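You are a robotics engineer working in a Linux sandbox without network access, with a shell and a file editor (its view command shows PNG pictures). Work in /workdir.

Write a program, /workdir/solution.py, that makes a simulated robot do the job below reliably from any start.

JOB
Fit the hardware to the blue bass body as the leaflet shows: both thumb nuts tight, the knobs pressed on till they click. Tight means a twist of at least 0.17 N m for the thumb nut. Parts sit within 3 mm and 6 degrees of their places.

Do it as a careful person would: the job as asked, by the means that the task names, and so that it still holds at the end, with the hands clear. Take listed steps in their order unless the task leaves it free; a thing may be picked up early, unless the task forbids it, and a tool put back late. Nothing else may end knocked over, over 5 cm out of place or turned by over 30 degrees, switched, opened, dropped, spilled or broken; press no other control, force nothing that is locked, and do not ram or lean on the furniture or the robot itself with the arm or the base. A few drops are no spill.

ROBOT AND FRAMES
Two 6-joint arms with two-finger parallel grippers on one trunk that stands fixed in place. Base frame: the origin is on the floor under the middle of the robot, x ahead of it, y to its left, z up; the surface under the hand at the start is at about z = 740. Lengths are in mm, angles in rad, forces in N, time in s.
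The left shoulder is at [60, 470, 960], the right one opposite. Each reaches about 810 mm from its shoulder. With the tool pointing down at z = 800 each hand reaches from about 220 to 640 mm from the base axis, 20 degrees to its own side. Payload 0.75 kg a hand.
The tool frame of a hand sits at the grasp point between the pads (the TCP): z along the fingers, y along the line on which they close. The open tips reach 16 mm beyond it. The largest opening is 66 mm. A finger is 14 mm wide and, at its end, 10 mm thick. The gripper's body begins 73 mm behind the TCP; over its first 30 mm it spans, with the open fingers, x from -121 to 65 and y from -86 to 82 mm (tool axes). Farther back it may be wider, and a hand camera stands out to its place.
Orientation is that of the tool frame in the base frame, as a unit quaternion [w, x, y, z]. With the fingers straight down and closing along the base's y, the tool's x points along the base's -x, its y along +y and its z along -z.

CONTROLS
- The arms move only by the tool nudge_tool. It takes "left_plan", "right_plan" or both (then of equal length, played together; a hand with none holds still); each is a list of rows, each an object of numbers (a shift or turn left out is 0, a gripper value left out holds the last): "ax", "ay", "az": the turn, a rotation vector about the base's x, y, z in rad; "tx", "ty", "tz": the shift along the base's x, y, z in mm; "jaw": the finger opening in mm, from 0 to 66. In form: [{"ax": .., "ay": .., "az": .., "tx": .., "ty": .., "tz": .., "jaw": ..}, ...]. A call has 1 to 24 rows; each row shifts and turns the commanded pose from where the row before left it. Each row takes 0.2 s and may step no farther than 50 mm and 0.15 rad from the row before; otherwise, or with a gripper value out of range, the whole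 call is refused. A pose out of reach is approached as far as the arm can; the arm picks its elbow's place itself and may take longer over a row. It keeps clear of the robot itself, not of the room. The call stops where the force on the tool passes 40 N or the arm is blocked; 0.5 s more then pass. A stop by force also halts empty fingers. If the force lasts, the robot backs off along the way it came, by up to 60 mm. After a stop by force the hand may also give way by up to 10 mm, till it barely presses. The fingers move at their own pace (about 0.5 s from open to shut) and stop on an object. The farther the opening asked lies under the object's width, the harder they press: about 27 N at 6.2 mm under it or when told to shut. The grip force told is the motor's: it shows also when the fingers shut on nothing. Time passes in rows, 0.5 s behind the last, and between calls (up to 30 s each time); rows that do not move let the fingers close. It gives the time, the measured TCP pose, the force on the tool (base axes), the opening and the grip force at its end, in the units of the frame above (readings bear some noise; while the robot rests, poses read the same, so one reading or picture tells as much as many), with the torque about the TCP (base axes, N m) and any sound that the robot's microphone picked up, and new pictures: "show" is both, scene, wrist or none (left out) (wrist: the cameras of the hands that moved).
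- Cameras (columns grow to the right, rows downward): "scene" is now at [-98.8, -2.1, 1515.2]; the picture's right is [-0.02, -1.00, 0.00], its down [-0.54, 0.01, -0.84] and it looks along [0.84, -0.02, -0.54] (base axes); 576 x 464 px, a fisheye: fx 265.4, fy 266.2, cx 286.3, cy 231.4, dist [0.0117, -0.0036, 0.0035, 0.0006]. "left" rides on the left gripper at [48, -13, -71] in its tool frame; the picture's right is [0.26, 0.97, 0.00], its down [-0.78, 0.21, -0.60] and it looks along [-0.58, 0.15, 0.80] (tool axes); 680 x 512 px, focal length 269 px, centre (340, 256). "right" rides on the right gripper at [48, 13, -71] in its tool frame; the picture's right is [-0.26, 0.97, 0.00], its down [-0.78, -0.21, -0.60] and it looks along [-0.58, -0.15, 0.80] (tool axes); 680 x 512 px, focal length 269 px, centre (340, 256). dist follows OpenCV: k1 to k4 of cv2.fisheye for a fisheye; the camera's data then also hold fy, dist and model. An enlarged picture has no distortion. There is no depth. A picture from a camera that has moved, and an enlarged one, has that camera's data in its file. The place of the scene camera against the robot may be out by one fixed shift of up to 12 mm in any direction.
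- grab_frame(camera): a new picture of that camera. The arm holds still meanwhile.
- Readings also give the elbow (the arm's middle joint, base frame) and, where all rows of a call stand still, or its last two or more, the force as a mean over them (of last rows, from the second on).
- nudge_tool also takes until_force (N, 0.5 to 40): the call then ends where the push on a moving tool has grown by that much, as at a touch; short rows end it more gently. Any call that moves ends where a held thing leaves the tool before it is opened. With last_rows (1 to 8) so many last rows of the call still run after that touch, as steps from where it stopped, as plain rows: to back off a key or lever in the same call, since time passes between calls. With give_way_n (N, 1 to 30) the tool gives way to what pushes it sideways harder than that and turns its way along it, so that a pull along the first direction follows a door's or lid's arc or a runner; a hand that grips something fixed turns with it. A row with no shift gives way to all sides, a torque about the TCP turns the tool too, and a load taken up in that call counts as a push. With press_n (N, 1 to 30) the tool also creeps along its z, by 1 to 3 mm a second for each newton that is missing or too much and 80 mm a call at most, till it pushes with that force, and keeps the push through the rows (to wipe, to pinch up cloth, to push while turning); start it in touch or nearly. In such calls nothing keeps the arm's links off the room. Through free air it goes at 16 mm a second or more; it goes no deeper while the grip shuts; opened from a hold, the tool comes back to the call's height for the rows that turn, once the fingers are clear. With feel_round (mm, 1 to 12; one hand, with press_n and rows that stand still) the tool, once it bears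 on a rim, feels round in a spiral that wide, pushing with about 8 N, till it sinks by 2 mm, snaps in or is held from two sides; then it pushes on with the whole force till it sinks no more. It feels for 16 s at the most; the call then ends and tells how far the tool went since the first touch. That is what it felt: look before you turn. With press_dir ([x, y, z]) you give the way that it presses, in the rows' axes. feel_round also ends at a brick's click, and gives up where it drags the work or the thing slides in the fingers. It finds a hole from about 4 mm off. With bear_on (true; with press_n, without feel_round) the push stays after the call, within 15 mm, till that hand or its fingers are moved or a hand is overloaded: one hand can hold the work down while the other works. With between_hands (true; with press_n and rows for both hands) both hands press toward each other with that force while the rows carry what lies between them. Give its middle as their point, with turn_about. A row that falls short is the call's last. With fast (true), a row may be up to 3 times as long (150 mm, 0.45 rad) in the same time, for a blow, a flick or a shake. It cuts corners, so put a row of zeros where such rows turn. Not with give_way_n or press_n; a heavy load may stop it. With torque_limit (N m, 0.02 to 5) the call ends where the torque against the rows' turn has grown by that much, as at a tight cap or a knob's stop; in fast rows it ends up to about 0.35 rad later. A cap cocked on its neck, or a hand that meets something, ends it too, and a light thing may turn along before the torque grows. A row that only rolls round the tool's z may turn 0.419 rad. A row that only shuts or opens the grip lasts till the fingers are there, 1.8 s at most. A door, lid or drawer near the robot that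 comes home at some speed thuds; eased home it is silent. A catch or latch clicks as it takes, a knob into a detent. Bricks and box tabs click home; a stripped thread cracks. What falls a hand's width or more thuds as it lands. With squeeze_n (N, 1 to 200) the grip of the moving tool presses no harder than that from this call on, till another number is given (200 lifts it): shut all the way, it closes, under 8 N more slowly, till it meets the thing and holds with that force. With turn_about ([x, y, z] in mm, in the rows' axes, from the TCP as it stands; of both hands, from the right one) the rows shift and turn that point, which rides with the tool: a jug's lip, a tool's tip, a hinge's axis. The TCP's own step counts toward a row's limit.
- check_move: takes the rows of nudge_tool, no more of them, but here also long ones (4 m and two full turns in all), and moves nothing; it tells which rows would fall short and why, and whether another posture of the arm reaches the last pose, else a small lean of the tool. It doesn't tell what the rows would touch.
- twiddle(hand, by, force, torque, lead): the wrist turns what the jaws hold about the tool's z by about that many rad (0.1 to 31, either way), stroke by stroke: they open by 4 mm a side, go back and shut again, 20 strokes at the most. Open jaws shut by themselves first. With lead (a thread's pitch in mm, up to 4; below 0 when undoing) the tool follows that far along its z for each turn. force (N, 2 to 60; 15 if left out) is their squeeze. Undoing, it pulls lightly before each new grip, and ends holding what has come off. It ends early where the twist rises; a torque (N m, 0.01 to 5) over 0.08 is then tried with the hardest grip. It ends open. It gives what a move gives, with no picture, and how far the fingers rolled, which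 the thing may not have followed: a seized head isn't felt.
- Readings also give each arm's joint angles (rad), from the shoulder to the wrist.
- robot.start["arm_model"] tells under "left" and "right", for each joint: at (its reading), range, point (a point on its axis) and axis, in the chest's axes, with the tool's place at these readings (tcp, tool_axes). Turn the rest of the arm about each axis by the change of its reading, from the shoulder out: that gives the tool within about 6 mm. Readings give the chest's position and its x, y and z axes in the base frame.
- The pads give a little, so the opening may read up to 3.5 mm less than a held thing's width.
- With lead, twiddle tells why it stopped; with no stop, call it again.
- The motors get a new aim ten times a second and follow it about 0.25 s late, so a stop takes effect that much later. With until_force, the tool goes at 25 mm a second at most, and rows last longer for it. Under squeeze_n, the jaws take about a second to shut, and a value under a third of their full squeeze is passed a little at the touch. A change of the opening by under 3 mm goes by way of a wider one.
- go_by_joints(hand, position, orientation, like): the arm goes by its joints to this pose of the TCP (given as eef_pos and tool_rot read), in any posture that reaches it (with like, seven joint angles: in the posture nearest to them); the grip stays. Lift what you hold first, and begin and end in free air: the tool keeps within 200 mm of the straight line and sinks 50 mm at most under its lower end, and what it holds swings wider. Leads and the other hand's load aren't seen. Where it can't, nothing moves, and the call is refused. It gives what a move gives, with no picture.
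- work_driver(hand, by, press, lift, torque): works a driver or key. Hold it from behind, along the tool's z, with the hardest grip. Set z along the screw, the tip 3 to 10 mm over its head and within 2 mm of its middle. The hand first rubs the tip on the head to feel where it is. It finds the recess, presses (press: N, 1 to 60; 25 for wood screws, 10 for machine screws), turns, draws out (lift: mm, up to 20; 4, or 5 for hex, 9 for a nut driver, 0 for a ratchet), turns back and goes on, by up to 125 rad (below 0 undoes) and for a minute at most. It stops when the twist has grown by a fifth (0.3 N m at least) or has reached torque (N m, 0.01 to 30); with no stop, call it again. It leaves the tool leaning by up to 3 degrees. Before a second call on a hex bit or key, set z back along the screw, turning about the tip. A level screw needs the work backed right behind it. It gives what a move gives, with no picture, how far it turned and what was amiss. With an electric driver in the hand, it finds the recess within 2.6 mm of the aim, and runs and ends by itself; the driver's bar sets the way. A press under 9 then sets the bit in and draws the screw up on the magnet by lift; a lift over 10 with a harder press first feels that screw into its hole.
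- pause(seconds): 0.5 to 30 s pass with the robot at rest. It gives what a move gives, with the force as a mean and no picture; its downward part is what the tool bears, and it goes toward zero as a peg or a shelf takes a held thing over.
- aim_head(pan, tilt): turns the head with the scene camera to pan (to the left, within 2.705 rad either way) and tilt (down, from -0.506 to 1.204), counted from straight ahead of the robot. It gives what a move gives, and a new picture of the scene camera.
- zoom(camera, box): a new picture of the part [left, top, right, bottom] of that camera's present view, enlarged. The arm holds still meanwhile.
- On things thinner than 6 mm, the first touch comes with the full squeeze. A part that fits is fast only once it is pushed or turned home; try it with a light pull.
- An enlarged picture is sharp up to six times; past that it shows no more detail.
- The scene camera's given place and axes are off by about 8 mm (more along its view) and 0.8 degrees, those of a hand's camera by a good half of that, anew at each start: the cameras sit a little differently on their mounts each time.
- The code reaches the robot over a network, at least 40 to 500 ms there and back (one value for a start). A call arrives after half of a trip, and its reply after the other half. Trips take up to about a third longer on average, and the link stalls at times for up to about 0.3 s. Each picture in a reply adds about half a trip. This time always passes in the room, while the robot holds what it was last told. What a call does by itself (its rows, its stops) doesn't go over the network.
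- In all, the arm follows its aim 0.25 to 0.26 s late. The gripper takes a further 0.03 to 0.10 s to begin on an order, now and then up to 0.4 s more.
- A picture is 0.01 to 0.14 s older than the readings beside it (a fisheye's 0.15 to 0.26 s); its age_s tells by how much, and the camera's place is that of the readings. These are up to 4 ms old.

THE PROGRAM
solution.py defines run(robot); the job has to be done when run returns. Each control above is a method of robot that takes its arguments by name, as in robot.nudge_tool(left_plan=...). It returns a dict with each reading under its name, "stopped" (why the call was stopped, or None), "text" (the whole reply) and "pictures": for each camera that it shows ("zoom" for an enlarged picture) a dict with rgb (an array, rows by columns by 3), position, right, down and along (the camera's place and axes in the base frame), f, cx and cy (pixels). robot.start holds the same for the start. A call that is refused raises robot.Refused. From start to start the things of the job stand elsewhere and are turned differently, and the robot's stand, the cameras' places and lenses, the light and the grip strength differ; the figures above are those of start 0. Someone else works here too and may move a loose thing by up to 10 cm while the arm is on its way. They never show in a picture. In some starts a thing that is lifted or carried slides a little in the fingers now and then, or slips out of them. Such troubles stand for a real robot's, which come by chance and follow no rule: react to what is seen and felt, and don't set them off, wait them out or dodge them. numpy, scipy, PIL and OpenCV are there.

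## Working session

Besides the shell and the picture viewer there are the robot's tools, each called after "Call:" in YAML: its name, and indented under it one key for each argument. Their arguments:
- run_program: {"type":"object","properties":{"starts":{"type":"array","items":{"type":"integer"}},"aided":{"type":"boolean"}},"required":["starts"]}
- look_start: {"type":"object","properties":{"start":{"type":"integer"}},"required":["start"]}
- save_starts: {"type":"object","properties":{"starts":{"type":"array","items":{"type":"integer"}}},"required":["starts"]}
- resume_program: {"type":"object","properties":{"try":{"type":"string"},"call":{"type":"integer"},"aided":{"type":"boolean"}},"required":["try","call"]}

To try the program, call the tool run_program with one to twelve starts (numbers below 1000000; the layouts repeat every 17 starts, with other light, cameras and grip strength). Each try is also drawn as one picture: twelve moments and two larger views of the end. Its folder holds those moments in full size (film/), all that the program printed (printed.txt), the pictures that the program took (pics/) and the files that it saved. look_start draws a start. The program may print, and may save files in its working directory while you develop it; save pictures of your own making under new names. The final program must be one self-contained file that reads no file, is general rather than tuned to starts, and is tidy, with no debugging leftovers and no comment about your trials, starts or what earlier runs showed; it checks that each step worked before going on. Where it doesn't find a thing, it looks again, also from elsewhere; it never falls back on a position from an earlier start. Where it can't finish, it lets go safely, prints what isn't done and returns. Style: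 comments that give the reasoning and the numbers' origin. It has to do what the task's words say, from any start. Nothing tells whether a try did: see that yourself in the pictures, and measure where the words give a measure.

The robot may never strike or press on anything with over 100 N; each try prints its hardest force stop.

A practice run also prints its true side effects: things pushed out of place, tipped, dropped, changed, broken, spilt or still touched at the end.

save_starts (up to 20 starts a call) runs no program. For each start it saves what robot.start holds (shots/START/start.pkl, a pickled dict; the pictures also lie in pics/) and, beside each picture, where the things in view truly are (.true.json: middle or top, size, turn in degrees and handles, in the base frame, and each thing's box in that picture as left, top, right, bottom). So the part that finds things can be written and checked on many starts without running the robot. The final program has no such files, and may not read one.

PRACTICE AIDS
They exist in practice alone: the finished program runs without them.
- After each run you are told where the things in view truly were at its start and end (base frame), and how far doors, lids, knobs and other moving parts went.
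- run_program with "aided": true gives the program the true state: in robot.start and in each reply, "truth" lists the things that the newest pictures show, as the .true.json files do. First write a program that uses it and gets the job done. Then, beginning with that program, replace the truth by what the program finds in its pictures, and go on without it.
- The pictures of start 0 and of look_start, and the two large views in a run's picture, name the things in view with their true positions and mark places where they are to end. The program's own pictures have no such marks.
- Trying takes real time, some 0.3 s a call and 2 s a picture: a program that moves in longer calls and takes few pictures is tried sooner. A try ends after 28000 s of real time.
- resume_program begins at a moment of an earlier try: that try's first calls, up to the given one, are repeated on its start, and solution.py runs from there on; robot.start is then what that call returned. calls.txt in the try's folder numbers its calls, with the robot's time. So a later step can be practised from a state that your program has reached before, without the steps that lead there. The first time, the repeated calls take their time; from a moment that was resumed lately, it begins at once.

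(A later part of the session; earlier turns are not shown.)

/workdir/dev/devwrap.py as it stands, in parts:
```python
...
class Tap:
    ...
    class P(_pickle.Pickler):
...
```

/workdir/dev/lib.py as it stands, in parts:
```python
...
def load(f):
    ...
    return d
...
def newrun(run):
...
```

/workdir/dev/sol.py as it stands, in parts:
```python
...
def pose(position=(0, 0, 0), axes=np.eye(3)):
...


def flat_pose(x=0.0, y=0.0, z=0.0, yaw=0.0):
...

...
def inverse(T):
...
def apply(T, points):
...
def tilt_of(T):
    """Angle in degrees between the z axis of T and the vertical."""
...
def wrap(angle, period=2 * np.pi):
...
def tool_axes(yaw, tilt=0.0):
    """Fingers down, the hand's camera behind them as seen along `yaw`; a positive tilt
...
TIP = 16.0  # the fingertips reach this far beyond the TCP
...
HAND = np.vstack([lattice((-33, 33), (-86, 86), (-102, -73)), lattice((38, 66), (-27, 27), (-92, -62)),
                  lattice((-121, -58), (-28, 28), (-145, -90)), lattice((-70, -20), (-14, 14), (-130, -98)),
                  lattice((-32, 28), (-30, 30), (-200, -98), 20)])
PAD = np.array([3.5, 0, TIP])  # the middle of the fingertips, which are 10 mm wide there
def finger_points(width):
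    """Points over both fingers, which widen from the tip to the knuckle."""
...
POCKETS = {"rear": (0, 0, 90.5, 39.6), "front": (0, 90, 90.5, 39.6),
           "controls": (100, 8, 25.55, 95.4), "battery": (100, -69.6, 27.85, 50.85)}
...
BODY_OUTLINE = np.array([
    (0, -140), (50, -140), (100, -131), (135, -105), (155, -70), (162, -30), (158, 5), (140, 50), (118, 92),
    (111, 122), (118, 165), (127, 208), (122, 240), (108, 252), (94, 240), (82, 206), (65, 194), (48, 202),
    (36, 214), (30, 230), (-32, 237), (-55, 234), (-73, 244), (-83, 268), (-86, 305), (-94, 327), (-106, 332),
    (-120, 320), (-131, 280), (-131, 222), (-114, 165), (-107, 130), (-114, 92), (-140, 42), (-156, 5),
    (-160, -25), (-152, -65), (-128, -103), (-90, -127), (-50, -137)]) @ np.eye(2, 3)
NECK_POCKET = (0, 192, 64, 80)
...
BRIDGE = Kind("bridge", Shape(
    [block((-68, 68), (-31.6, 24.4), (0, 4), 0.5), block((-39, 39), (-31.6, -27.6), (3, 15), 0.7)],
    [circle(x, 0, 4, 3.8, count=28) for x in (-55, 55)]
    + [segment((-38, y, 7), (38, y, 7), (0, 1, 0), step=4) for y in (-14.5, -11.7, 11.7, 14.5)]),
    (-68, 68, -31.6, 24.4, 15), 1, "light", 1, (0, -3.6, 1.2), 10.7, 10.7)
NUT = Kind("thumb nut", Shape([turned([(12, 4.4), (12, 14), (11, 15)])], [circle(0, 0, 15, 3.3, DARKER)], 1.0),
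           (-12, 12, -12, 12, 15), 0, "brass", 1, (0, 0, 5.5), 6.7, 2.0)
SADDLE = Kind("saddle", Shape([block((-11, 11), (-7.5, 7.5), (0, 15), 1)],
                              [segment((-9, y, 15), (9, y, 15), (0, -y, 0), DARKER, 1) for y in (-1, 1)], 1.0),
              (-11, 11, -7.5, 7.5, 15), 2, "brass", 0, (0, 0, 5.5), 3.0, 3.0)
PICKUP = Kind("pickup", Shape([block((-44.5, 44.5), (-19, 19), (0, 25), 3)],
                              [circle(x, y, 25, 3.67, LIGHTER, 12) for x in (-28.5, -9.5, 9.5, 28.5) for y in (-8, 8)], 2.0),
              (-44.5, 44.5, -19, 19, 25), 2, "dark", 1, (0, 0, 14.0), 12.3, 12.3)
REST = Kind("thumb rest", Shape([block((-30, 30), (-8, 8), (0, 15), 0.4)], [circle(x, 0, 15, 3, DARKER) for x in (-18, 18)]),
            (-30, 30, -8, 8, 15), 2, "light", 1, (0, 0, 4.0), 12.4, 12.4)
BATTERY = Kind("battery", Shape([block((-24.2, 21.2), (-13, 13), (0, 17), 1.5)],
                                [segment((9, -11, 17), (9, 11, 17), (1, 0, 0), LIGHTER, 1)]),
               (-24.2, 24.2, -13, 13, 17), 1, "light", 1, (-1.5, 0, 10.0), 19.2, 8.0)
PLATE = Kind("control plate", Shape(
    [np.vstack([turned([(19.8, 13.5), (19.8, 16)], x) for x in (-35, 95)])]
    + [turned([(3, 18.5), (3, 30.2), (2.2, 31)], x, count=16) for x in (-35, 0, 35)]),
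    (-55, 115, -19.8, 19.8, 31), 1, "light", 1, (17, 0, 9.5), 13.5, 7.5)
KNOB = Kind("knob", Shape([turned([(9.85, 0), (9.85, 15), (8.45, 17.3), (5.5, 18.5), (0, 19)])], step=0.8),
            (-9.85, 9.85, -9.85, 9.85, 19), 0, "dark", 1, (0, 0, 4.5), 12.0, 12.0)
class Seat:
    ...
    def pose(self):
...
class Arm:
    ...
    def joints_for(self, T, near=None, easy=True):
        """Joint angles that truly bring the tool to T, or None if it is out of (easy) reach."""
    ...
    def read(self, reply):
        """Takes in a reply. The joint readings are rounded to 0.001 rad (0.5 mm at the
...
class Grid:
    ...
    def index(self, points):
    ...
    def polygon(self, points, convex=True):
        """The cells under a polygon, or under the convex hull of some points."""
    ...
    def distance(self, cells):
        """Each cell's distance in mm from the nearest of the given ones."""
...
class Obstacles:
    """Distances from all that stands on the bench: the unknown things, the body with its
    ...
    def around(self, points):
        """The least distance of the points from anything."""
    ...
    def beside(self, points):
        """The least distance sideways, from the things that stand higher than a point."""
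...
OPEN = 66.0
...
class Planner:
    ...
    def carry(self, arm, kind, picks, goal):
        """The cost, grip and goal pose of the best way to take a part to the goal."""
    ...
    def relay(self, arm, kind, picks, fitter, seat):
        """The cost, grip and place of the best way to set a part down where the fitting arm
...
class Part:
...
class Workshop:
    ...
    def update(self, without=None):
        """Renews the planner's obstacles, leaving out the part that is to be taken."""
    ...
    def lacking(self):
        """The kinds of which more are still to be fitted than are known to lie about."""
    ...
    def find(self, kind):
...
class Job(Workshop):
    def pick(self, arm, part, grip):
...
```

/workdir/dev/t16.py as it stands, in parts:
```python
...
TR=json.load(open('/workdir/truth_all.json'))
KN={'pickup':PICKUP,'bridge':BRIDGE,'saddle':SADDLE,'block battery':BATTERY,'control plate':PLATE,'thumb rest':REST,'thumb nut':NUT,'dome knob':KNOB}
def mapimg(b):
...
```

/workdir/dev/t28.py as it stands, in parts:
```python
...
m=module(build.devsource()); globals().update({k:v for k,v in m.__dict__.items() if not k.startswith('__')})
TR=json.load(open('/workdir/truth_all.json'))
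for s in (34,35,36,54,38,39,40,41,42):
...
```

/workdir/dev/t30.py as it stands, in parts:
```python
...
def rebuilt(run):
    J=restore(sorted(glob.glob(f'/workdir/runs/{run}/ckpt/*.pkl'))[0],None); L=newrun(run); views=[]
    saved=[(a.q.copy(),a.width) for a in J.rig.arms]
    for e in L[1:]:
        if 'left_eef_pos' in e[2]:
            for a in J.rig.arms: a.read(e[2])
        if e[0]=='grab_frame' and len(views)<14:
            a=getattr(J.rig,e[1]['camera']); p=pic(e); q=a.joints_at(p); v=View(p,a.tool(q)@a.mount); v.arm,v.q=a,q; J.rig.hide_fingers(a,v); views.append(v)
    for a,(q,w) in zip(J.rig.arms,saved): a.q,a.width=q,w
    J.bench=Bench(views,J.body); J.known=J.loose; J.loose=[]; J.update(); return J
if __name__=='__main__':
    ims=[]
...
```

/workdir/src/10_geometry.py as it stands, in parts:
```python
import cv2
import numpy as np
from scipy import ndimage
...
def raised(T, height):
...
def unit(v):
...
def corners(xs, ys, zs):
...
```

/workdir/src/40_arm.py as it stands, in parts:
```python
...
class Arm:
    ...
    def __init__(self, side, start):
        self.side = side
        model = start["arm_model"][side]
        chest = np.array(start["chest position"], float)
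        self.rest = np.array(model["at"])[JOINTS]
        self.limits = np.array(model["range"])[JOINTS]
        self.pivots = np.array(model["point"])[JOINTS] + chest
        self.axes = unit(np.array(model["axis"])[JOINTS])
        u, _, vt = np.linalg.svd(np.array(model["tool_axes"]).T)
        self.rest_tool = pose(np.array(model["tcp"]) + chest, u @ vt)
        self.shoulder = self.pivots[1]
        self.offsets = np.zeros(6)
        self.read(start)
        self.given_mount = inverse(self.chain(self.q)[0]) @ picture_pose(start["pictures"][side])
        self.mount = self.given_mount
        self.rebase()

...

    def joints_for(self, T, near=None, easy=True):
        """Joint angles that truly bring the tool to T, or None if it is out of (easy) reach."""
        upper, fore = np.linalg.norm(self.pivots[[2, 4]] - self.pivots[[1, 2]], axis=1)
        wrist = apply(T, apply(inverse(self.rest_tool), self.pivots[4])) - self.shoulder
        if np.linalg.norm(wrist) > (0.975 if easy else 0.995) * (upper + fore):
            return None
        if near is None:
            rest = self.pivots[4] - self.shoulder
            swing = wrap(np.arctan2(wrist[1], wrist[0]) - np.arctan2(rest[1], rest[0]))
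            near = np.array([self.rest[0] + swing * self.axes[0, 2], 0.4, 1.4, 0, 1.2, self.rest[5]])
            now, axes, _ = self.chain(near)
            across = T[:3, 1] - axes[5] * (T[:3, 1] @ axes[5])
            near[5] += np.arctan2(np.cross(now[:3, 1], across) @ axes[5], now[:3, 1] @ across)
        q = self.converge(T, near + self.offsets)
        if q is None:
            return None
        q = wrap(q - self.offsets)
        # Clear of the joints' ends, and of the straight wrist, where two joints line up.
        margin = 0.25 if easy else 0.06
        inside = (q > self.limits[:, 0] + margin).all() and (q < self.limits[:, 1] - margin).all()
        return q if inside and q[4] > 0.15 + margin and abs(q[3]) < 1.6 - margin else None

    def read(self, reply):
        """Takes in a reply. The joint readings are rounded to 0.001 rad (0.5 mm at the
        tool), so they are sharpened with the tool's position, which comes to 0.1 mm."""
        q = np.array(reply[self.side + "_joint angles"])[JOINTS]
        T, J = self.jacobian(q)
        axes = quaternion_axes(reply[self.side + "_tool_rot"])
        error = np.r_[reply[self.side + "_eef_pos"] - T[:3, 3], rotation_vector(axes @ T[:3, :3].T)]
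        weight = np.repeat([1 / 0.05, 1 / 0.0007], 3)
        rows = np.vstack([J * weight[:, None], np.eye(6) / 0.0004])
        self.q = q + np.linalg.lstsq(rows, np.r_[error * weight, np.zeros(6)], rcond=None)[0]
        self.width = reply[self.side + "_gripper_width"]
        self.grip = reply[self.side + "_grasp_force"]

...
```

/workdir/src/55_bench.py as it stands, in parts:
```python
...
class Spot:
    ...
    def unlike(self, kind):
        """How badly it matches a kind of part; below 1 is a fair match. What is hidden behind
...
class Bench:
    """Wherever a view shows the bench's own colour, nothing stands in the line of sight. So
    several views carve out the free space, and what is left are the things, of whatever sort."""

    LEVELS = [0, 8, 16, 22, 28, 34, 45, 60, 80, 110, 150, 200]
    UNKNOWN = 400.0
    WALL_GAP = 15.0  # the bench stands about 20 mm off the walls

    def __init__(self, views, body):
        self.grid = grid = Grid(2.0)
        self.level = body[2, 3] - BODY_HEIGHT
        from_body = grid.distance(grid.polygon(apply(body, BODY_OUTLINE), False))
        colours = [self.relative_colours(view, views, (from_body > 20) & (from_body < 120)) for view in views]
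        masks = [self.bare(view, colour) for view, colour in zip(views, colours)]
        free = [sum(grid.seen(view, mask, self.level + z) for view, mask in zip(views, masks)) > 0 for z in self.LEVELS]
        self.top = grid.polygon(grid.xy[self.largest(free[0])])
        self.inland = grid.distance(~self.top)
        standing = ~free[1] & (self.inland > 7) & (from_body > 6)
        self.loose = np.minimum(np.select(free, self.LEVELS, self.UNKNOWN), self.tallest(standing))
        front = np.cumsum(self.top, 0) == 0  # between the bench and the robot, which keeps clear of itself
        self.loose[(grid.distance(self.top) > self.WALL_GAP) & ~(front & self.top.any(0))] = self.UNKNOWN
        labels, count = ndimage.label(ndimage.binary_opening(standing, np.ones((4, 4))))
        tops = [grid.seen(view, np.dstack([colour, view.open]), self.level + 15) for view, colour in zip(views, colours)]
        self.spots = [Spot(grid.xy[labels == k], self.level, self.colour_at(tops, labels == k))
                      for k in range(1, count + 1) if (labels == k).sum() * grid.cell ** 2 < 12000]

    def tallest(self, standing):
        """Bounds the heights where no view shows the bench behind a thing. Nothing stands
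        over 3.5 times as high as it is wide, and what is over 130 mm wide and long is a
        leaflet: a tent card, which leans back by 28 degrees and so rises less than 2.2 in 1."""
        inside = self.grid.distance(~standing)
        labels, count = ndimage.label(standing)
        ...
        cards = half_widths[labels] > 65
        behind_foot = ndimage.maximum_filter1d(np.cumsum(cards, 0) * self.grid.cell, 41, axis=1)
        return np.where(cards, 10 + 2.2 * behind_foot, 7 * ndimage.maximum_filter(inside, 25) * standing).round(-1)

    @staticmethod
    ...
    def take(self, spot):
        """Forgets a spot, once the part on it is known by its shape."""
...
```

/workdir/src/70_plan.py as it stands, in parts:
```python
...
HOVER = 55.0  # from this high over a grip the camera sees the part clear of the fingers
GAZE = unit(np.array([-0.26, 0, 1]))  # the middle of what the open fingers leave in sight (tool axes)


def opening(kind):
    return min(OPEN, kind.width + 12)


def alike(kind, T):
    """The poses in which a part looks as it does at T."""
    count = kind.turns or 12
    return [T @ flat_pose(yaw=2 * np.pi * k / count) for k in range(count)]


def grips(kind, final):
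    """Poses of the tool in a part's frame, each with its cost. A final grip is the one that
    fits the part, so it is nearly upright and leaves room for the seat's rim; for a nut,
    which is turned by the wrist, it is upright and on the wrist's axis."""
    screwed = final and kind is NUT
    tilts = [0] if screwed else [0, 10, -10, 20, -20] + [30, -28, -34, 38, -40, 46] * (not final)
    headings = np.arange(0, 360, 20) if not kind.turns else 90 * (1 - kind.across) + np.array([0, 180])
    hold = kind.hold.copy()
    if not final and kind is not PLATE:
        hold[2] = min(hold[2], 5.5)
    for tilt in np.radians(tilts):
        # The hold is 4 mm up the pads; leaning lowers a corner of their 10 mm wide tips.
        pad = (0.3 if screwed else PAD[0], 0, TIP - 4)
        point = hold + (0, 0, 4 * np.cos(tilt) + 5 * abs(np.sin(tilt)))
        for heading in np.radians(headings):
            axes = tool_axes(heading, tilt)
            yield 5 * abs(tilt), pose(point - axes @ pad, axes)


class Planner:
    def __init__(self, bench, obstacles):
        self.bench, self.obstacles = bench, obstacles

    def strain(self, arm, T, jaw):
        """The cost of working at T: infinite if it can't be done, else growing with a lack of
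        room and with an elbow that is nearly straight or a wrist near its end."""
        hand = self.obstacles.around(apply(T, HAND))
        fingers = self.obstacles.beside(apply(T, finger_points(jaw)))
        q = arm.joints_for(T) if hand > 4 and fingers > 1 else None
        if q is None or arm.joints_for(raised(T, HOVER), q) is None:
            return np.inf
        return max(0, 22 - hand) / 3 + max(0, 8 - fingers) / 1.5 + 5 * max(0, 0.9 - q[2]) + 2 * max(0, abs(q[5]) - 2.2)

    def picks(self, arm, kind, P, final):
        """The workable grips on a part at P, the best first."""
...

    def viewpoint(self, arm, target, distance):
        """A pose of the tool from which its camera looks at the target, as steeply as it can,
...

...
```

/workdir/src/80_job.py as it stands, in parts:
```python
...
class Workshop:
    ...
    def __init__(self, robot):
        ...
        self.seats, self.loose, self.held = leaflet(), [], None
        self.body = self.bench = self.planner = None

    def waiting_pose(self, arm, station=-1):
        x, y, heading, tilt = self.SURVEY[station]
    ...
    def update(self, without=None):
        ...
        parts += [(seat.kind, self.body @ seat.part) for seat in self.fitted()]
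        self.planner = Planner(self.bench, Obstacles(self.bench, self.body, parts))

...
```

View /workdir/pics/m.png

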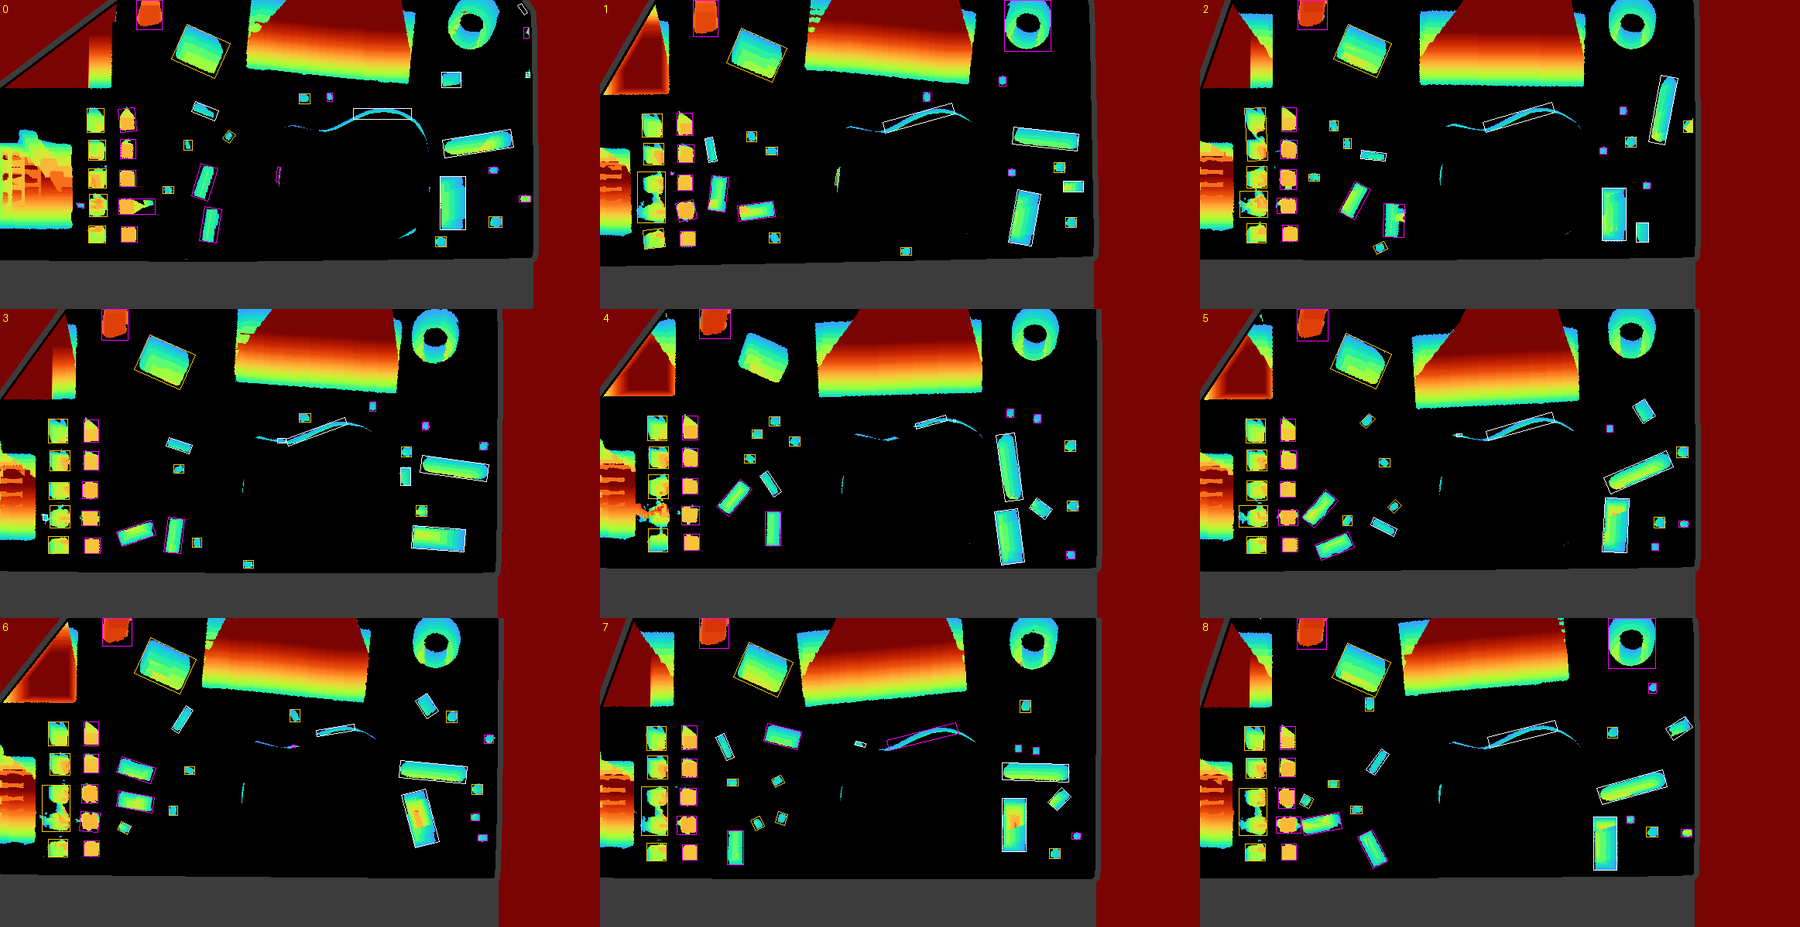

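```bash
cd /workdir && python3 - <<'E'
p='src/55_bench.py'; s=open(p).read()
s=s.replace('''        return np.where(cards, 10 + 2.2 * behind_foot, 7 * ndimage.maximum_filter(inside, 25) * standing).round(-1)
''','''        return np.where(cards, 2.2 * behind_foot, 7 * ndimage.maximum_filter(inside, 25) * standing)
''')
s=s.replace('''        self.loose = np.minimum(np.select(free, self.LEVELS, self.UNKNOWN), self.tallest(standing))
''','''        tallest = self.tallest(standing)
        self.loose = np.select([seen | (tallest <= z) for seen, z in zip(free, self.LEVELS)], self.LEVELS, self.UNKNOWN)
''')
s=s.replace("LEVELS = [0, 8, 16, 22, 28, 34, 45, 60, 80, 110, 150, 200]","LEVELS = [0, 8, 16, 22, 28, 34, 45, 60, 80, 110, 140, 170, 200, 250]")
open(p,'w').write(s)
E
cat > dev/t31.py <<'E'
from t30 import *
TR=json.load(open('/workdir/truth_all.json'))
NAMES={'pickup':PICKUP,'bridge':BRIDGE,'saddle':SADDLE,'block battery':BATTERY,'control plate':PLATE,'thumb rest':REST,'thumb nut':NUT,'dome knob':KNOB}
def stocked(s,run='018'):
    J=rebuilt(f'{run}_start{s}')
    for p in J.known:
        sp=min(J.bench.spots,key=lambda x:np.linalg.norm(x.middle[:2]-apply(p.T,p.kind.middle)[:2])); J.bench.take(sp); J.loose.append(p)
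    for kind in J.lacking():
        while kind in J.lacking():
            sp=min(J.bench.spots,key=lambda x:x.unlike(kind)+(x.middle[0]>760)); J.bench.take(sp); J.loose.append(Part(kind,flat_pose(*sp.middle,sp.yaw)))
    J.update(); return J
if __name__=='__main__':
  for s in map(int,sys.argv[1:]):
    J=stocked(s); R=J.rig.right; out=[]
    for seat in J.seats:
        t0=time.time(); kind=seat.kind; part=J.find(kind); o=kind.name[-6:]+str(part.T[:2,3].round().astype(int).tolist())
        for _ in range(3):
            J.update(without=part); goal=J.body@seat.pose(); P=J.planner
            cost,grip,end=P.carry(R,kind,P.picks(R,kind,part.T,True),goal)
            if cost<9: o+=' d%.1f t%d'%(cost,180-tilt_of(grip)); break
            o+=' (%.0f)'%cost
            picks=[(arm,P.picks(arm,kind,part.T,False)) for arm in J.rig.arms]
            arm,picks=min(picks,key=lambda pair:pair[1][0][0]+2*(pair[0] is not R) if pair[1] else np.inf)
            cost,grip,place=P.relay(arm,kind,picks,R,goal) if picks else (np.inf,None,None)
            if grip is None: o+=' FAIL%d'%len(picks); break
            o+=' %s%.1f/%.1f t%d'%(arm.side[0].upper(),picks[0][0],cost,180-tilt_of(grip)); part.T=place
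        else: o+=' LOOP'
        seat.part=seat.pose(); J.loose.remove(part); out.append(o+(' %.0fs'%(time.time()-t0) if time.time()-t0>5 else ''))
    print(s,'; '.join(out),flush=True)
E
(python3 dev/t31.py 34 35 36 54 38 > /tmp/a.txt 2>&1 &  python3 dev/t31.py 39 40 41 42 > /tmp/b.txt 2>&1; wait); cat /tmp/a.txt /tmp/b.txt
```

```text
34 bridge[372, -517] d0.0 t0; mb nut[324, -628] d0.0 t0; mb nut[272, -489] (inf) R0.9/0.9 t10 d0.0 t0; saddle[641, -138] (inf) FAIL0; saddle[546, 57] (inf) FAIL0; saddle[523, 162] (inf) L0.9/4.9 t10 d4.0 t0; saddle[407, 213] (inf) FAIL0; pickup[317, 104] (inf) L0.0/0.9 t0 d0.9 t10; pickup[429, 119] (inf) L0.0/0.9 t0 d0.9 t10; b rest[610, 119] (inf) FAIL0; attery[690, -517] (inf) FAIL0;  plate[529, -611] (inf) FAIL12 13s; knob[645, -204] (inf) FAIL0; knob[458, -625] d0.0 t0; knob[384, -707] (inf) R3.0/3.0 t34 d0.0 t0
35 bridge[336, -444] d0.0 t0; mb nut[323, -567] d4.7 t0; mb nut[465, -538] d0.0 t0; saddle[249, -142] d4.0 t0; saddle[284, 198] (inf) L0.0/4.0 t0 d4.0 t0; saddle[508, 205] (inf) FAIL7 10s; saddle[545, 257] (inf) FAIL7 10s; pickup[352, 244] (inf) FAIL12 7s; pickup[398, 344] (inf) FAIL0; b rest[511, 362] (inf) FAIL0; attery[416, -574] (inf) FAIL7 13s;  plate[536, -530] (inf) FAIL11 13s; knob[453, -415] d0.0 t0; knob[690, -391] (inf) R2.6/2.6 t30 d0.0 t0; knob[648, -195] (inf) FAIL0
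36 bridge[342, -417] d0.0 t0; mb nut[529, -463] d0.0 t0; mb nut[571, -612] (inf) R3.6/6.4 t34 d0.0 t0; saddle[257, 182] (inf) L0.9/4.9 t10 d4.0 t0; saddle[526, 267] (inf) L0.0/4.0 t0 d4.0 t0; saddle[571, 303] (inf) L0.0/4.0 t0 d4.0 t0; saddle[440, 352] (inf) FAIL0; pickup[328, 152] (inf) FAIL0; pickup[381, 249] (inf) FAIL7 6s; b rest[495, 200] (inf) L0.0/3.1 t19 d1.3 t0 7s; attery[297, -494] (inf) FAIL6 9s;  plate[639, -552] (inf) FAIL1 6s; knob[417, -505] d0.0 t0; knob[611, -445] d0.0 t0; knob[507, -394] d0.0 t0
54 bridge[299, -485] d1.8 t19; mb nut[376, -439] d0.0 t0; mb nut[526, -401] d0.0 t0; saddle[241, 7] (inf) FAIL14 15s; saddle[294, 141] (inf) FAIL8 10s; saddle[485, 187] (inf) FAIL12 10s; saddle[617, -139] (inf) FAIL0; pickup[314, 199] (inf) FAIL12 6s; pickup[318, 300] (inf) FAIL9 6s; b rest[544, 187] (inf) L0.9/0.9 t10 d0.0 t0; attery[462, -400] (inf) FAIL4 9s;  plate[481, -552] (inf) FAIL11 10s; knob[543, -601] d3.7 t19; knob[595, -452] d0.0 t0; knob[646, -314] d6.0 t19
38 bridge[307, -405] d0.9 t10; mb nut[544, -566] d1.3 t0; mb nut[389, -572] d3.3 t0; saddle[555, 147] (inf) L1.7/5.7 t19 d4.0 t0; saddle[607, 197] (inf) L1.7/5.7 t19 d4.0 t0; saddle[574, 244] (inf) L0.9/4.9 t10 d4.0 t0; saddle[511, 262] (inf) L0.0/4.0 t0 d4.0 t0; pickup[329, 202] (inf) FAIL17 6s; pickup[412, 303] (inf) FAIL6 5s; b rest[447, 209] (inf) L0.0/4.9 t19 d2.7 t0 7s; attery[383, -487] (inf) FAIL13 10s;  plate[458, -412] (inf) FAIL4 12s; knob[262, -567] d1.7 t19; knob[629, -411] d0.9 t10; knob[615, -481] d0.0 t0
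39 bridge[338, -421] d0.0 t0; mb nut[344, -536] d0.0 t0; mb nut[528, -597] (inf) R2.4/2.4 t28 d0.0 t0; saddle[388, 146] (inf) L0.0/4.0 t0 d4.0 t0; saddle[501, 172] (inf) L0.0/4.0 t0 d4.0 t0; saddle[608, 218] (inf) FAIL0; saddle[351, 269] (inf) L4.4/8.4 t19 d4.0 t0; pickup[286, 303] (inf) FAIL5 6s; pickup[383, 341] (inf) FAIL3; b rest[334, 174] (inf) L0.0/10.5 t19 d4.0 t0 7s; attery[634, -499] (inf) FAIL0;  plate[486, -511] (inf) FAIL14 14s; knob[341, -600] d5.1 t19; knob[283, -526] d0.9 t10; knob[588, -410] d0.0 t0
40 bridge[379, -433] d0.0 t0; mb nut[640, -520] (inf) R0.9/0.9 t10 d0.0 t0; mb nut[455, -584] (inf) R1.7/1.7 t19 d0.0 t0; saddle[505, 158] (inf) L0.0/4.0 t0 d4.0 t0; saddle[399, 200] (inf) L0.0/4.0 t0 d4.0 t0; saddle[357, 328] (inf) L7.6/11.6 t28 d4.0 t0; saddle[646, -113] (inf) FAIL0; pickup[505, 298] (inf) FAIL11 6s; pickup[423, 299] (inf) FAIL11 6s; b rest[635, 178] (inf) FAIL0; attery[670, -455] (inf) FAIL6 10s;  plate[502, -440] (inf) FAIL15 14s; knob[585, -614] (inf) R3.0/3.0 t34 d0.0 t0; knob[383, -579] d1.5 t10; knob[330, -598] d3.7 t19
41 bridge[365, -418] d0.0 t0; mb nut[290, -525] (inf) R0.9/0.9 t10 d0.0 t0; mb nut[669, -449] (inf) R1.7/1.7 t19 d0.0 t0; saddle[381, 179] (inf) L0.0/4.0 t0 d4.0 t0; saddle[477, 190] (inf) L0.0/4.0 t0 d4.0 t0; saddle[368, 241] (inf) L0.0/4.0 t0 d4.0 t0; saddle[473, 308] (inf) L6.1/10.1 t10 d4.0 t0; pickup[588, 178] (inf) FAIL0; pickup[305, 301] (inf) FAIL9 6s; b rest[564, 326] (inf) FAIL3 5s; attery[429, -538] (inf) FAIL4 12s;  plate[498, -505] (inf) FAIL14 12s; knob[555, -477] d0.0 t0; knob[561, -430] d0.0 t0; knob[334, -581] d1.7 t19
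42 bridge[313, -396] d0.0 t0; mb nut[346, -519] d0.0 t0; mb nut[600, -417] d0.0 t0; saddle[674, 211] (inf) FAIL0; saddle[404, 245] (inf) L0.0/4.0 t0 d4.0 t0; saddle[470, 305] (inf) L3.5/7.5 t10 d4.0 t0; saddle[424, 373] (inf) FAIL0; pickup[302, 203] (inf) FAIL22 5s; pickup[368, 339] (inf) FAIL7; b rest[525, 190] (inf) L0.0/3.1 t19 d1.3 t0 5s; attery[615, -589] (inf) FAIL6 6s;  plate[469, -496] (inf) FAIL14 11s; knob[717, -519] (inf) FAIL0; knob[376, -463] d0.0 t0; knob[342, -608] (inf) R3.0/3.0 t34 d0.0 t0
```

```bash
cd /workdir && cat > dev/t32.py <<'E'
from t31 import *
J=stocked(34); R=J.rig.right
print(R.pivots, np.linalg.norm(R.pivots[[2, 4]] - R.pivots[[1, 2]], axis=1), apply(inverse(R.rest_tool), R.pivots[4]), apply(inverse(R.rest_tool), R.pivots[3]),R.limits)
for easy in (True,False):
  for z in (750,790):
    for tilt in (0,10,20,30,45):
        r=[r for r in range(150,850,5) if R.joints_for(pose((60+r,-470,z),tool_axes(0,np.radians(tilt))),easy=easy) is not None]; print(easy,z,tilt,r[0],r[-1],end='; ')
    print()
S=np.array([[60,470],[60,-470]])
for k,ts in TR.items():
    print(k,[(t['name'][-6:],int(np.linalg.norm(S-t['centre'][:2],axis=1).min()),int(wrap(t['yaw']-np.degrees(np.arctan2(*(t['centre'][:2]-S[np.linalg.norm(S-t['centre'][:2],axis=1).argmin()])[::-1])),180))) for t in ts if t['name'] in NAMES and np.linalg.norm(S-t['centre'][:2],axis=1).min()>590])
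E
python3 dev/t32.py
```

```text
[[  60.  -470.1  911.9]
 [  60.  -470.1  960. ]
 [ 136.6 -374.9 1240.4]
 [ 261.9 -219.1 1245. ]
 [ 324.5 -141.2 1247.3]
 [ 323.5 -142.1 1142.5]] [305.87 299.95] [  -0.13   -0.03 -199.82] [  62.9   -77.54 -196.28] [[-3.05  3.05]
 [-1.82  1.22]
 [ 0.03  3.11]
 [-3.05  3.05]
 [-1.83  2.2 ]
 [-3.05  3.05]]
True 750 0 265 550; True 750 10 390 585; True 750 20 505 610; True 750 30 610 635; Traceback (most recent call last):
  File "/workdir/dev/t32.py", line 7, in <module>
    r=[r for r in range(150,850,5) if R.joints_for(pose((60+r,-470,z),tool_axes(0,np.radians(tilt))),easy=easy) is not None]; print(easy,z,tilt,r[0],r[-1],end='; ')
                                                                                                                                                ~^^^
IndexError: list index out of range
```

```bash
cd /workdir && python3 - <<'E'
p='src/40_arm.py'; s=open(p).read()
old=s[s.index("        # Clear of the joints' ends"):s.index("    def read(self")]
new='''        # Clear of the joints' ends, and of the straight wrist, where two joints line up. The
        # shoulder's end is what limits the reach at the bench, so less is given away there.
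        margin = np.array([0.25, 0.06, 0.25, 0.25, 0.17, 0.25]) * (1 if easy else 0.25)
        inside = (q > self.limits[:, 0] + margin).all() and (q < self.limits[:, 1] - margin).all()
        return q if inside and q[4] > 0.15 + margin[4] and abs(q[3]) < 1.6 - margin[3] else None

'''
s=s.replace(old,new); s=s.replace("(0.975 if easy else 0.995)","(0.985 if easy else 0.997)"); open(p,'w').write(s)
E
sed -i 's/for tilt in (0,10,20,30,45)/for tilt in (0,10,20,30,38)/' dev/t32.py; python3 dev/t32.py | tail -21
```

```text
True 750 0 230 585; True 750 10 350 620; True 750 20 475 650; True 750 30 585 680; True 750 38 655 695; 
True 790 0 150 595; True 790 10 270 630; True 790 20 425 660; True 790 30 550 690; True 790 38 635 710; 
False 750 0 170 595; False 750 10 290 625; False 750 20 420 660; False 750 30 535 685; False 750 38 620 705; 
False 790 0 150 600; False 790 10 150 635; False 790 20 355 665; False 790 30 500 695; False 790 38 595 715; 
0 [('saddle', 666, 68), ('attery', 627, -76), ('b rest', 650, -78), ('e knob', 641, -28)]
1 [('e knob', 642, 83)]
2 []
3 [('saddle', 654, 61), ('e knob', 614, -75)]
4 [('saddle', 605, -74)]
5 [('saddle', 604, -20)]
6 [('saddle', 683, -3), ('attery', 608, 32), ('b rest', 634, -6)]
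7 [('pickup', 602, 14)]
8 [('saddle', 666, 30)]
9 [('b rest', 598, 75), ('e knob', 593, 55), ('e knob', 655, 71)]
10 [('saddle', 601, -89), ('e knob', 666, 77)]
11 [('saddle', 688, 43), ('attery', 591, 80), ('mb nut', 597, -66)]
12 [('saddle', 670, -43), ('e knob', 662, -1)]
13 [('saddle', 594, -44), ('attery', 694, -54)]
14 [('saddle', 609, -74), ('saddle', 663, 6), ('attery', 633, -25)]
15 [('saddle', 663, 34), ('saddle', 638, 20), ('b rest', 620, 39), ('e knob', 590, 19)]
16 [('saddle', 644, -41), ('e knob', 654, 83)]
```

```bash
cd /workdir && python3 - <<'E'
p='src/70_plan.py'; s=open(p).read()
old=s[s.index("def opening(kind)"):s.index("    def viewpoint")]
new='''def alike(kind, T):
    """The poses in which a part looks as it does at T."""
    count = kind.turns or 12
    return [T @ flat_pose(yaw=2 * np.pi * k / count) for k in range(count)]


class Grip:
    """The fingers come to `start`, open by `opening`, and hold the part at T, shut to `width`.
    Both are poses of the tool in the part's frame; they differ if the fingers come askew and
    turn the part square to them. `point` is where the lowest corner of their tips is level with."""

    def __init__(self, point, heading, tilt, skew, width, pad=PAD[0]):
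        # The hold is 4 mm up the pads; leaning lowers a corner of their 10 mm wide tips.
        self.point = point + (0, 0, 4 * np.cos(tilt) + 5 * abs(np.sin(tilt)))
        self.T, self.start = (pose(self.point - axes @ (pad, 0, TIP - 4), axes)
                              for axes in (tool_axes(heading, tilt), tool_axes(heading + skew, tilt)))
        self.width, self.skew = width, skew
        self.span = (width + 14 * abs(np.sin(skew))) / np.cos(skew)
        self.opening = min(OPEN, self.span + 12)
        self.cost = 5 * abs(tilt) + 6 * abs(skew)


@functools.cache
def grips(kind, final):
    """The ways to hold a part. A final grip is the one that fits it, so it is nearly upright and
    leaves room for the seat's rim; for a nut, which the wrist turns, it is on the wrist's axis."""
    rounds = np.radians(np.arange(0, 360, 15))
    if final and kind is NUT:
        return [Grip(kind.hold, heading, 0, 0, kind.width, pad=0.3) for heading in rounds]
    tilts = np.radians([0, 10, -10, 20, -20] + [25, -25, 30, -30, 35, -35, 40] * (not final))
    hold = kind.hold if final or kind is PLATE else np.minimum(kind.hold, (99, 99, 5.5))
    found = []
    for across in (0, 1) if kind.turns and not final else [kind.across]:
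        width, length = kind.size[across], kind.size[1 - across]
        headings = np.pi / 2 * (1 - across) + np.array([0, np.pi]) if kind.turns else rounds
        # Beyond the diagonal, the fingers would turn the part the wrong way.
        skews = [s for s in np.radians([0, 15, -15, 30, -30, 45, -45]) if abs(s) < np.arctan2(length, width) - 0.15]
        slides = np.array([0, 1, -1]) * min(0.3 * length, 20)
        for heading, tilt, skew, slide in itertools.product(headings, tilts, *[(skews, slides), ([0], [0])][final or not kind.turns]):
            grip = Grip(hold + slide * np.eye(3)[1 - across], heading, tilt, skew, width)
            grip.cost += 3 * (slide != 0)
            if grip.span < OPEN - 8:
                found.append(grip)
    return sorted(found, key=lambda grip: grip.cost)


class Planner:
    """`whim` is added at random to the grips' costs, so that a new attempt goes another way."""

    def __init__(self, bench, body, obstacles, whim):
        self.bench, self.body, self.obstacles, self.whim = bench, body, obstacles, whim

    def strain(self, arm, T, jaw):
        """The cost of working at T: infinite if it can't be done, else growing with a lack of
        room and with an elbow that is nearly straight or a wrist near its end."""
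        if not arm.may_reach(T):
            return np.inf
        hand = self.obstacles.around(apply(T, HAND))
        fingers = self.obstacles.beside(apply(T, finger_points(jaw)))
        q = arm.joints_for(T) if hand > 3 and fingers > 1 else None
        if q is None or arm.joints_for(raised(T, HOVER), q) is None:
            return np.inf
        return max(0, 22 - hand) / 3 + max(0, 8 - fingers) / 1.5 + 5 * max(0, 0.9 - q[2]) + 2 * max(0, abs(q[5]) - 2.2)

    def picks(self, arm, kind, P, final):
        """The best of the workable grips on a part at P, with their costs, the best first."""
        found = []
        for grip in grips(kind, final):
            if len(found) >= 16 and grip.cost > found[0][0] + 3:
                break
            cost = grip.cost + self.strain(arm, P @ grip.start, grip.opening) + self.whim * RANDOM.random()
            if cost < np.inf:
                found = sorted(found + [(cost, grip)], key=lambda pick: pick[0])
        return found[:16]

    def carry(self, arm, kind, picks, goal):
        """The cost, grip and goal pose of the best way to take a part to the goal."""
        best = (np.inf, None, None)
        for cost, grip in picks:
            for end in alike(kind, goal) if cost < best[0] else ():
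                total = cost + self.strain(arm, end @ grip.T, grip.width + 7)
                if total < best[0]:
                    best = (total, grip, end)
        return best

    def free_places(self, kind, arms):
        """Poses for a part on the bare bench or on the body's flat face, those first that have
        most room and that the arms reach with most ease."""
        grid = self.bench.grid
        face = grid.distance(~grid.polygon(apply(self.body, BODY_OUTLINE), False)) > 14
        for x, y, a, b in [*POCKETS.values(), NECK_POCKET]:
            face &= ~grid.polygon(apply(self.body, corners((x - a / 2 - 6, x + a / 2 + 6), (y - b / 2 - 6, y + b / 2 + 6), [0])))
        ease = np.max([abs(np.linalg.norm(grid.xy - arm.shoulder[:2], axis=2) - 400) for arm in arms], 0)
        spots = []
        for flat, z in ((self.bench.inland > 20, self.bench.level), (face, self.body[2, 3])):
            room = np.minimum(grid.distance(~flat) + 20, self.obstacles.distances[..., np.searchsorted(self.obstacles.levels, z + 1)])
            score = np.where(flat & (room > 20) & (ease < 250), ease - 2 * np.minimum(room, 60), np.inf)[::10, ::10]
            spots += [(value, xy, z, flat) for value, xy in zip(score.ravel(), grid.xy[::10, ::10].reshape(-1, 2)) if value < np.inf]
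        for _, xy, z, flat in sorted(spots, key=lambda spot: spot[0] + 10 * self.whim * RANDOM.random()):
            for degrees in range(0, 180, 20) if kind.turns else [0]:
                T = flat_pose(*xy, z, np.radians(degrees)) @ flat_pose(*-kind.middle[:2])
                under = apply(T, kind.points[kind.points[:, 2] == 0])
                if flat[grid.index(under)].all() and self.obstacles.beside(under) > 14:
                    yield from alike(kind, T) if kind.turns == 2 else [T, T @ flat_pose(*2 * kind.middle[:2], 0, np.pi)][:1 + kind.turns]

    def relay(self, arm, kind, picks, fitter, seat):
        """The cost, grip and place of the best way to set a part down where the fitting arm
        can take it in a final grip."""
        options = []
        for place in itertools.islice(self.free_places(kind, (arm, fitter)), 1500):
            cost, grip, end = self.carry(arm, kind, picks, place)
            if cost < np.inf:
                cost += self.carry(fitter, kind, self.picks(fitter, kind, end, True), seat)[0]
            if cost < np.inf:
                options.append((cost, grip, end))
                if len(options) >= (30 if kind.turns else 3):
                    break
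        return min(options, key=lambda option: option[0], default=(np.inf, None, None))

'''
s=s.replace(old,new)
s=s.replace("                    yield from alike(kind, T) if kind.turns == 2 else [T, T @ flat_pose(*2 * kind.middle[:2], 0, np.pi)][:1 + kind.turns]","                    yield T")
s=s.replace("for degrees in range(0, 180, 20) if kind.turns else [0]:","for degrees in range(0, 360 // kind.turns, 20) if kind.turns else [0]:")
s=s.replace("GAZE = unit(","RANDOM = np.random.default_rng(0)\nGAZE = unit(")
open(p,'w').write(s)
p='src/10_geometry.py'; s=open(p).read()
s=s.replace("import cv2\n","import functools\nimport itertools\n\nimport cv2\n",1); open(p,'w').write(s)
p='src/40_arm.py'; s=open(p).read()
old=s[s.index("    def joints_for"):s.index("        if near is None:")]
new='''    def wrist(self, T):
        """From the shoulder to the wrist, with the tool at T."""
        return apply(T, self.wrist_in_tool) - self.shoulder

    def may_reach(self, T):
        return np.linalg.norm(self.wrist(T)) < 0.99 * self.length

    def joints_for(self, T, near=None, easy=True):
        """Joint angles that truly bring the tool to T, or None if it is out of (easy) reach."""
        wrist = self.wrist(T)
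        if np.linalg.norm(wrist) > (0.985 if easy else 0.997) * self.length:
            return None
'''
s=s.replace(old,new)
s=s.replace("        self.offsets = np.zeros(6)\n","        self.length = np.linalg.norm(self.pivots[[2, 4]] - self.pivots[[1, 2]], axis=1).sum()\n        self.wrist_in_tool = apply(inverse(self.rest_tool), self.pivots[4])\n        self.offsets = np.zeros(6)\n",1)
open(p,'w').write(s)
p='src/80_job.py'; s=open(p).read()
s=s.replace("Planner(self.bench, Obstacles(self.bench, self.body, parts))","Planner(self.bench, self.body, Obstacles(self.bench, self.body, parts), self.whim)")
s=s.replace("        self.body = self.bench = self.planner = None\n","        self.body = self.bench = self.planner = None\n        self.whim = 0.0\n")
open(p,'w').write(s)
p='dev/t30.py'; s=open(p).read()
s=s.replace("L=newrun(run); views=[]","L=newrun(run); views=[]; J.whim=0\n    for a in J.rig.arms: a.length=np.linalg.norm(a.pivots[[2,4]]-a.pivots[[1,2]],axis=1).sum(); a.wrist_in_tool=apply(inverse(a.rest_tool),a.pivots[4])"); open(p,'w').write(s)
p='dev/t31.py'; s=open(p).read()
s=s.replace("goal=J.body@seat.pose()","goal=raised(J.body@seat.pose(),kind.entry-kind.depth if kind is not NUT else 0)").replace("180-tilt_of(grip)); break","180-tilt_of(grip.T)); break").replace("t%d'%(arm.side[0].upper(),picks[0][0],cost,180-tilt_of(grip))","t%d s%d z%d'%(arm.side[0].upper(),picks[0][0],cost,180-tilt_of(grip.T),np.degrees(grip.skew),place[2,3])")
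s=s.replace("out.append(o+","(cost>5 or 'FAIL' in o or 'LOOP' in o or time.time()-t0>5 or (' s0 ' not in o and ' s' in o[8:])) and out.append(o+")
open(p,'w').write(s)
E
(python3 dev/t31.py 34 35 36 54 38 > /tmp/a.txt 2>&1 &  python3 dev/t31.py 39 40 41 42 > /tmp/b.txt 2>&1; wait); cat /tmp/a.txt /tmp/b.txt
```

```text
Still running in the background as job /tmp/bash_jobs.1000/1f299250b68f (pid 4385).
```

```bash
cat /tmp/a.txt /tmp/b.txt; free -m; ps aux | grep t31 | head
```

```text
34 saddle[641, -138] (inf) R7.6/11.6 t25 s0 z739 d4.0 t0 6s; saddle[546, 57] (inf) L1.7/5.7 t19 s0 z739 d4.0 t0 7s; saddle[523, 162] (inf) L0.0/4.0 t0 s0 z739 d4.0 t0 7s; saddle[407, 213] (inf) L1.7/5.7 t19 s0 z739 d4.0 t0 7s; b rest[610, 119] (inf) L6.7/6.7 t35 s29 z739 d0.0 t0; attery[690, -517] (inf) R1.7/5.7 t19 s0 z739 d4.0 t0 6s; knob[384, -707] d7.7 t19
35 saddle[284, 198] (inf) L0.0/4.0 t0 s0 z739 d4.0 t0 9s; saddle[508, 205] (inf) FAIL16 27s; saddle[545, 257] (inf) FAIL16 32s; pickup[398, 344] (inf) L7.6/8.2 t25 s-29 z781 d0.0 t0; b rest[511, 362] (inf) L9.1/9.1 t30 s45 z781 d0.0 t0; knob[648, -195] d7.2 t19
36 saddle[257, 182] (inf) L0.0/4.0 t0 s0 z739 d4.0 t0 6s; saddle[526, 267] (inf) L0.0/4.0 t0 s0 z739 d4.0 t0 6s; saddle[571, 303] (inf) L0.0/4.0 t0 s0 z739 d4.0 t0 6s; saddle[440, 352] (inf) L2.2/6.2 t25 s0 z739 d4.0 t0 6s;  plate[639, -552] d6.4 t19
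54 saddle[241, 7] (inf) FAIL16 135s; saddle[294, 141] (inf) FAIL16 27s; saddle[485, 187] (inf) FAIL16 28s; saddle[617, -139] (inf) FAIL16 150s; attery[462, -400] d8.0 t0
39 saddle[388, 146] (inf) L0.0/4.0 t0 s0 z739 d4.0 t0 8s; saddle[501, 172] (inf) L0.0/4.0 t0 s0 z739 d4.0 t0 7s; saddle[608, 218] (inf) L1.1/5.1 t10 s0 z739 d4.0 t0 7s; saddle[351, 269] (inf) L0.0/4.0 t0 s0 z739 d4.0 t0 8s; pickup[383, 341] (inf) L3.8/4.4 t25 s-14 z781 d0.0 t0; knob[341, -600] d5.1 t19
40 saddle[505, 158] (inf) L0.0/4.0 t0 s0 z739 d4.0 t0 7s; saddle[399, 200] (inf) L0.0/4.0 t0 s0 z739 d4.0 t0 7s; saddle[357, 328] (inf) L1.7/5.7 t19 s0 z739 d4.0 t0 6s; saddle[646, -113] (inf) FAIL0; attery[670, -455] d5.4 t10; knob[585, -614] d7.7 t19
41 saddle[381, 179] (inf) L0.0/4.0 t0 s0 z740 d4.0 t0 6s; saddle[477, 190] (inf) L0.0/4.0 t0 s0 z740 d4.0 t0 7s; saddle[368, 241] (inf) L0.0/4.0 t0 s0 z740 d4.0 t0 8s; saddle[473, 308] (inf) L0.0/4.0 t0 s0 z740 d4.0 t0 6s; pickup[588, 178] (inf) L3.4/3.6 t19 s14 z782 d0.0 t0; pickup[305, 301] (inf) L3.3/4.2 t19 s-14 z782 d0.0 t0; b rest[564, 326] (inf) L4.7/4.7 t35 s14 z782 d0.0 t0
42 saddle[674, 211] (inf) L3.1/7.1 t35 s0 z739 d4.0 t0 8s; saddle[404, 245] (inf) L0.0/4.0 t0 s0 z739 d4.0 t0 6s; saddle[470, 305] (inf) L0.0/4.0 t0 s0 z739 d4.0 t0 5s; saddle[424, 373] (inf) L8.9/12.9 t35 s-29 z739 d4.0 t0 6s; attery[615, -589] d6.4 t19
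               total        used        free      shared  buff/cache   available
Mem:            3987         638        3322          13         246        3348
Swap:              0           0           0
agent     4415  0.0  0.0   4320  2664 ?        S    09:48   0:00 grep t31
```

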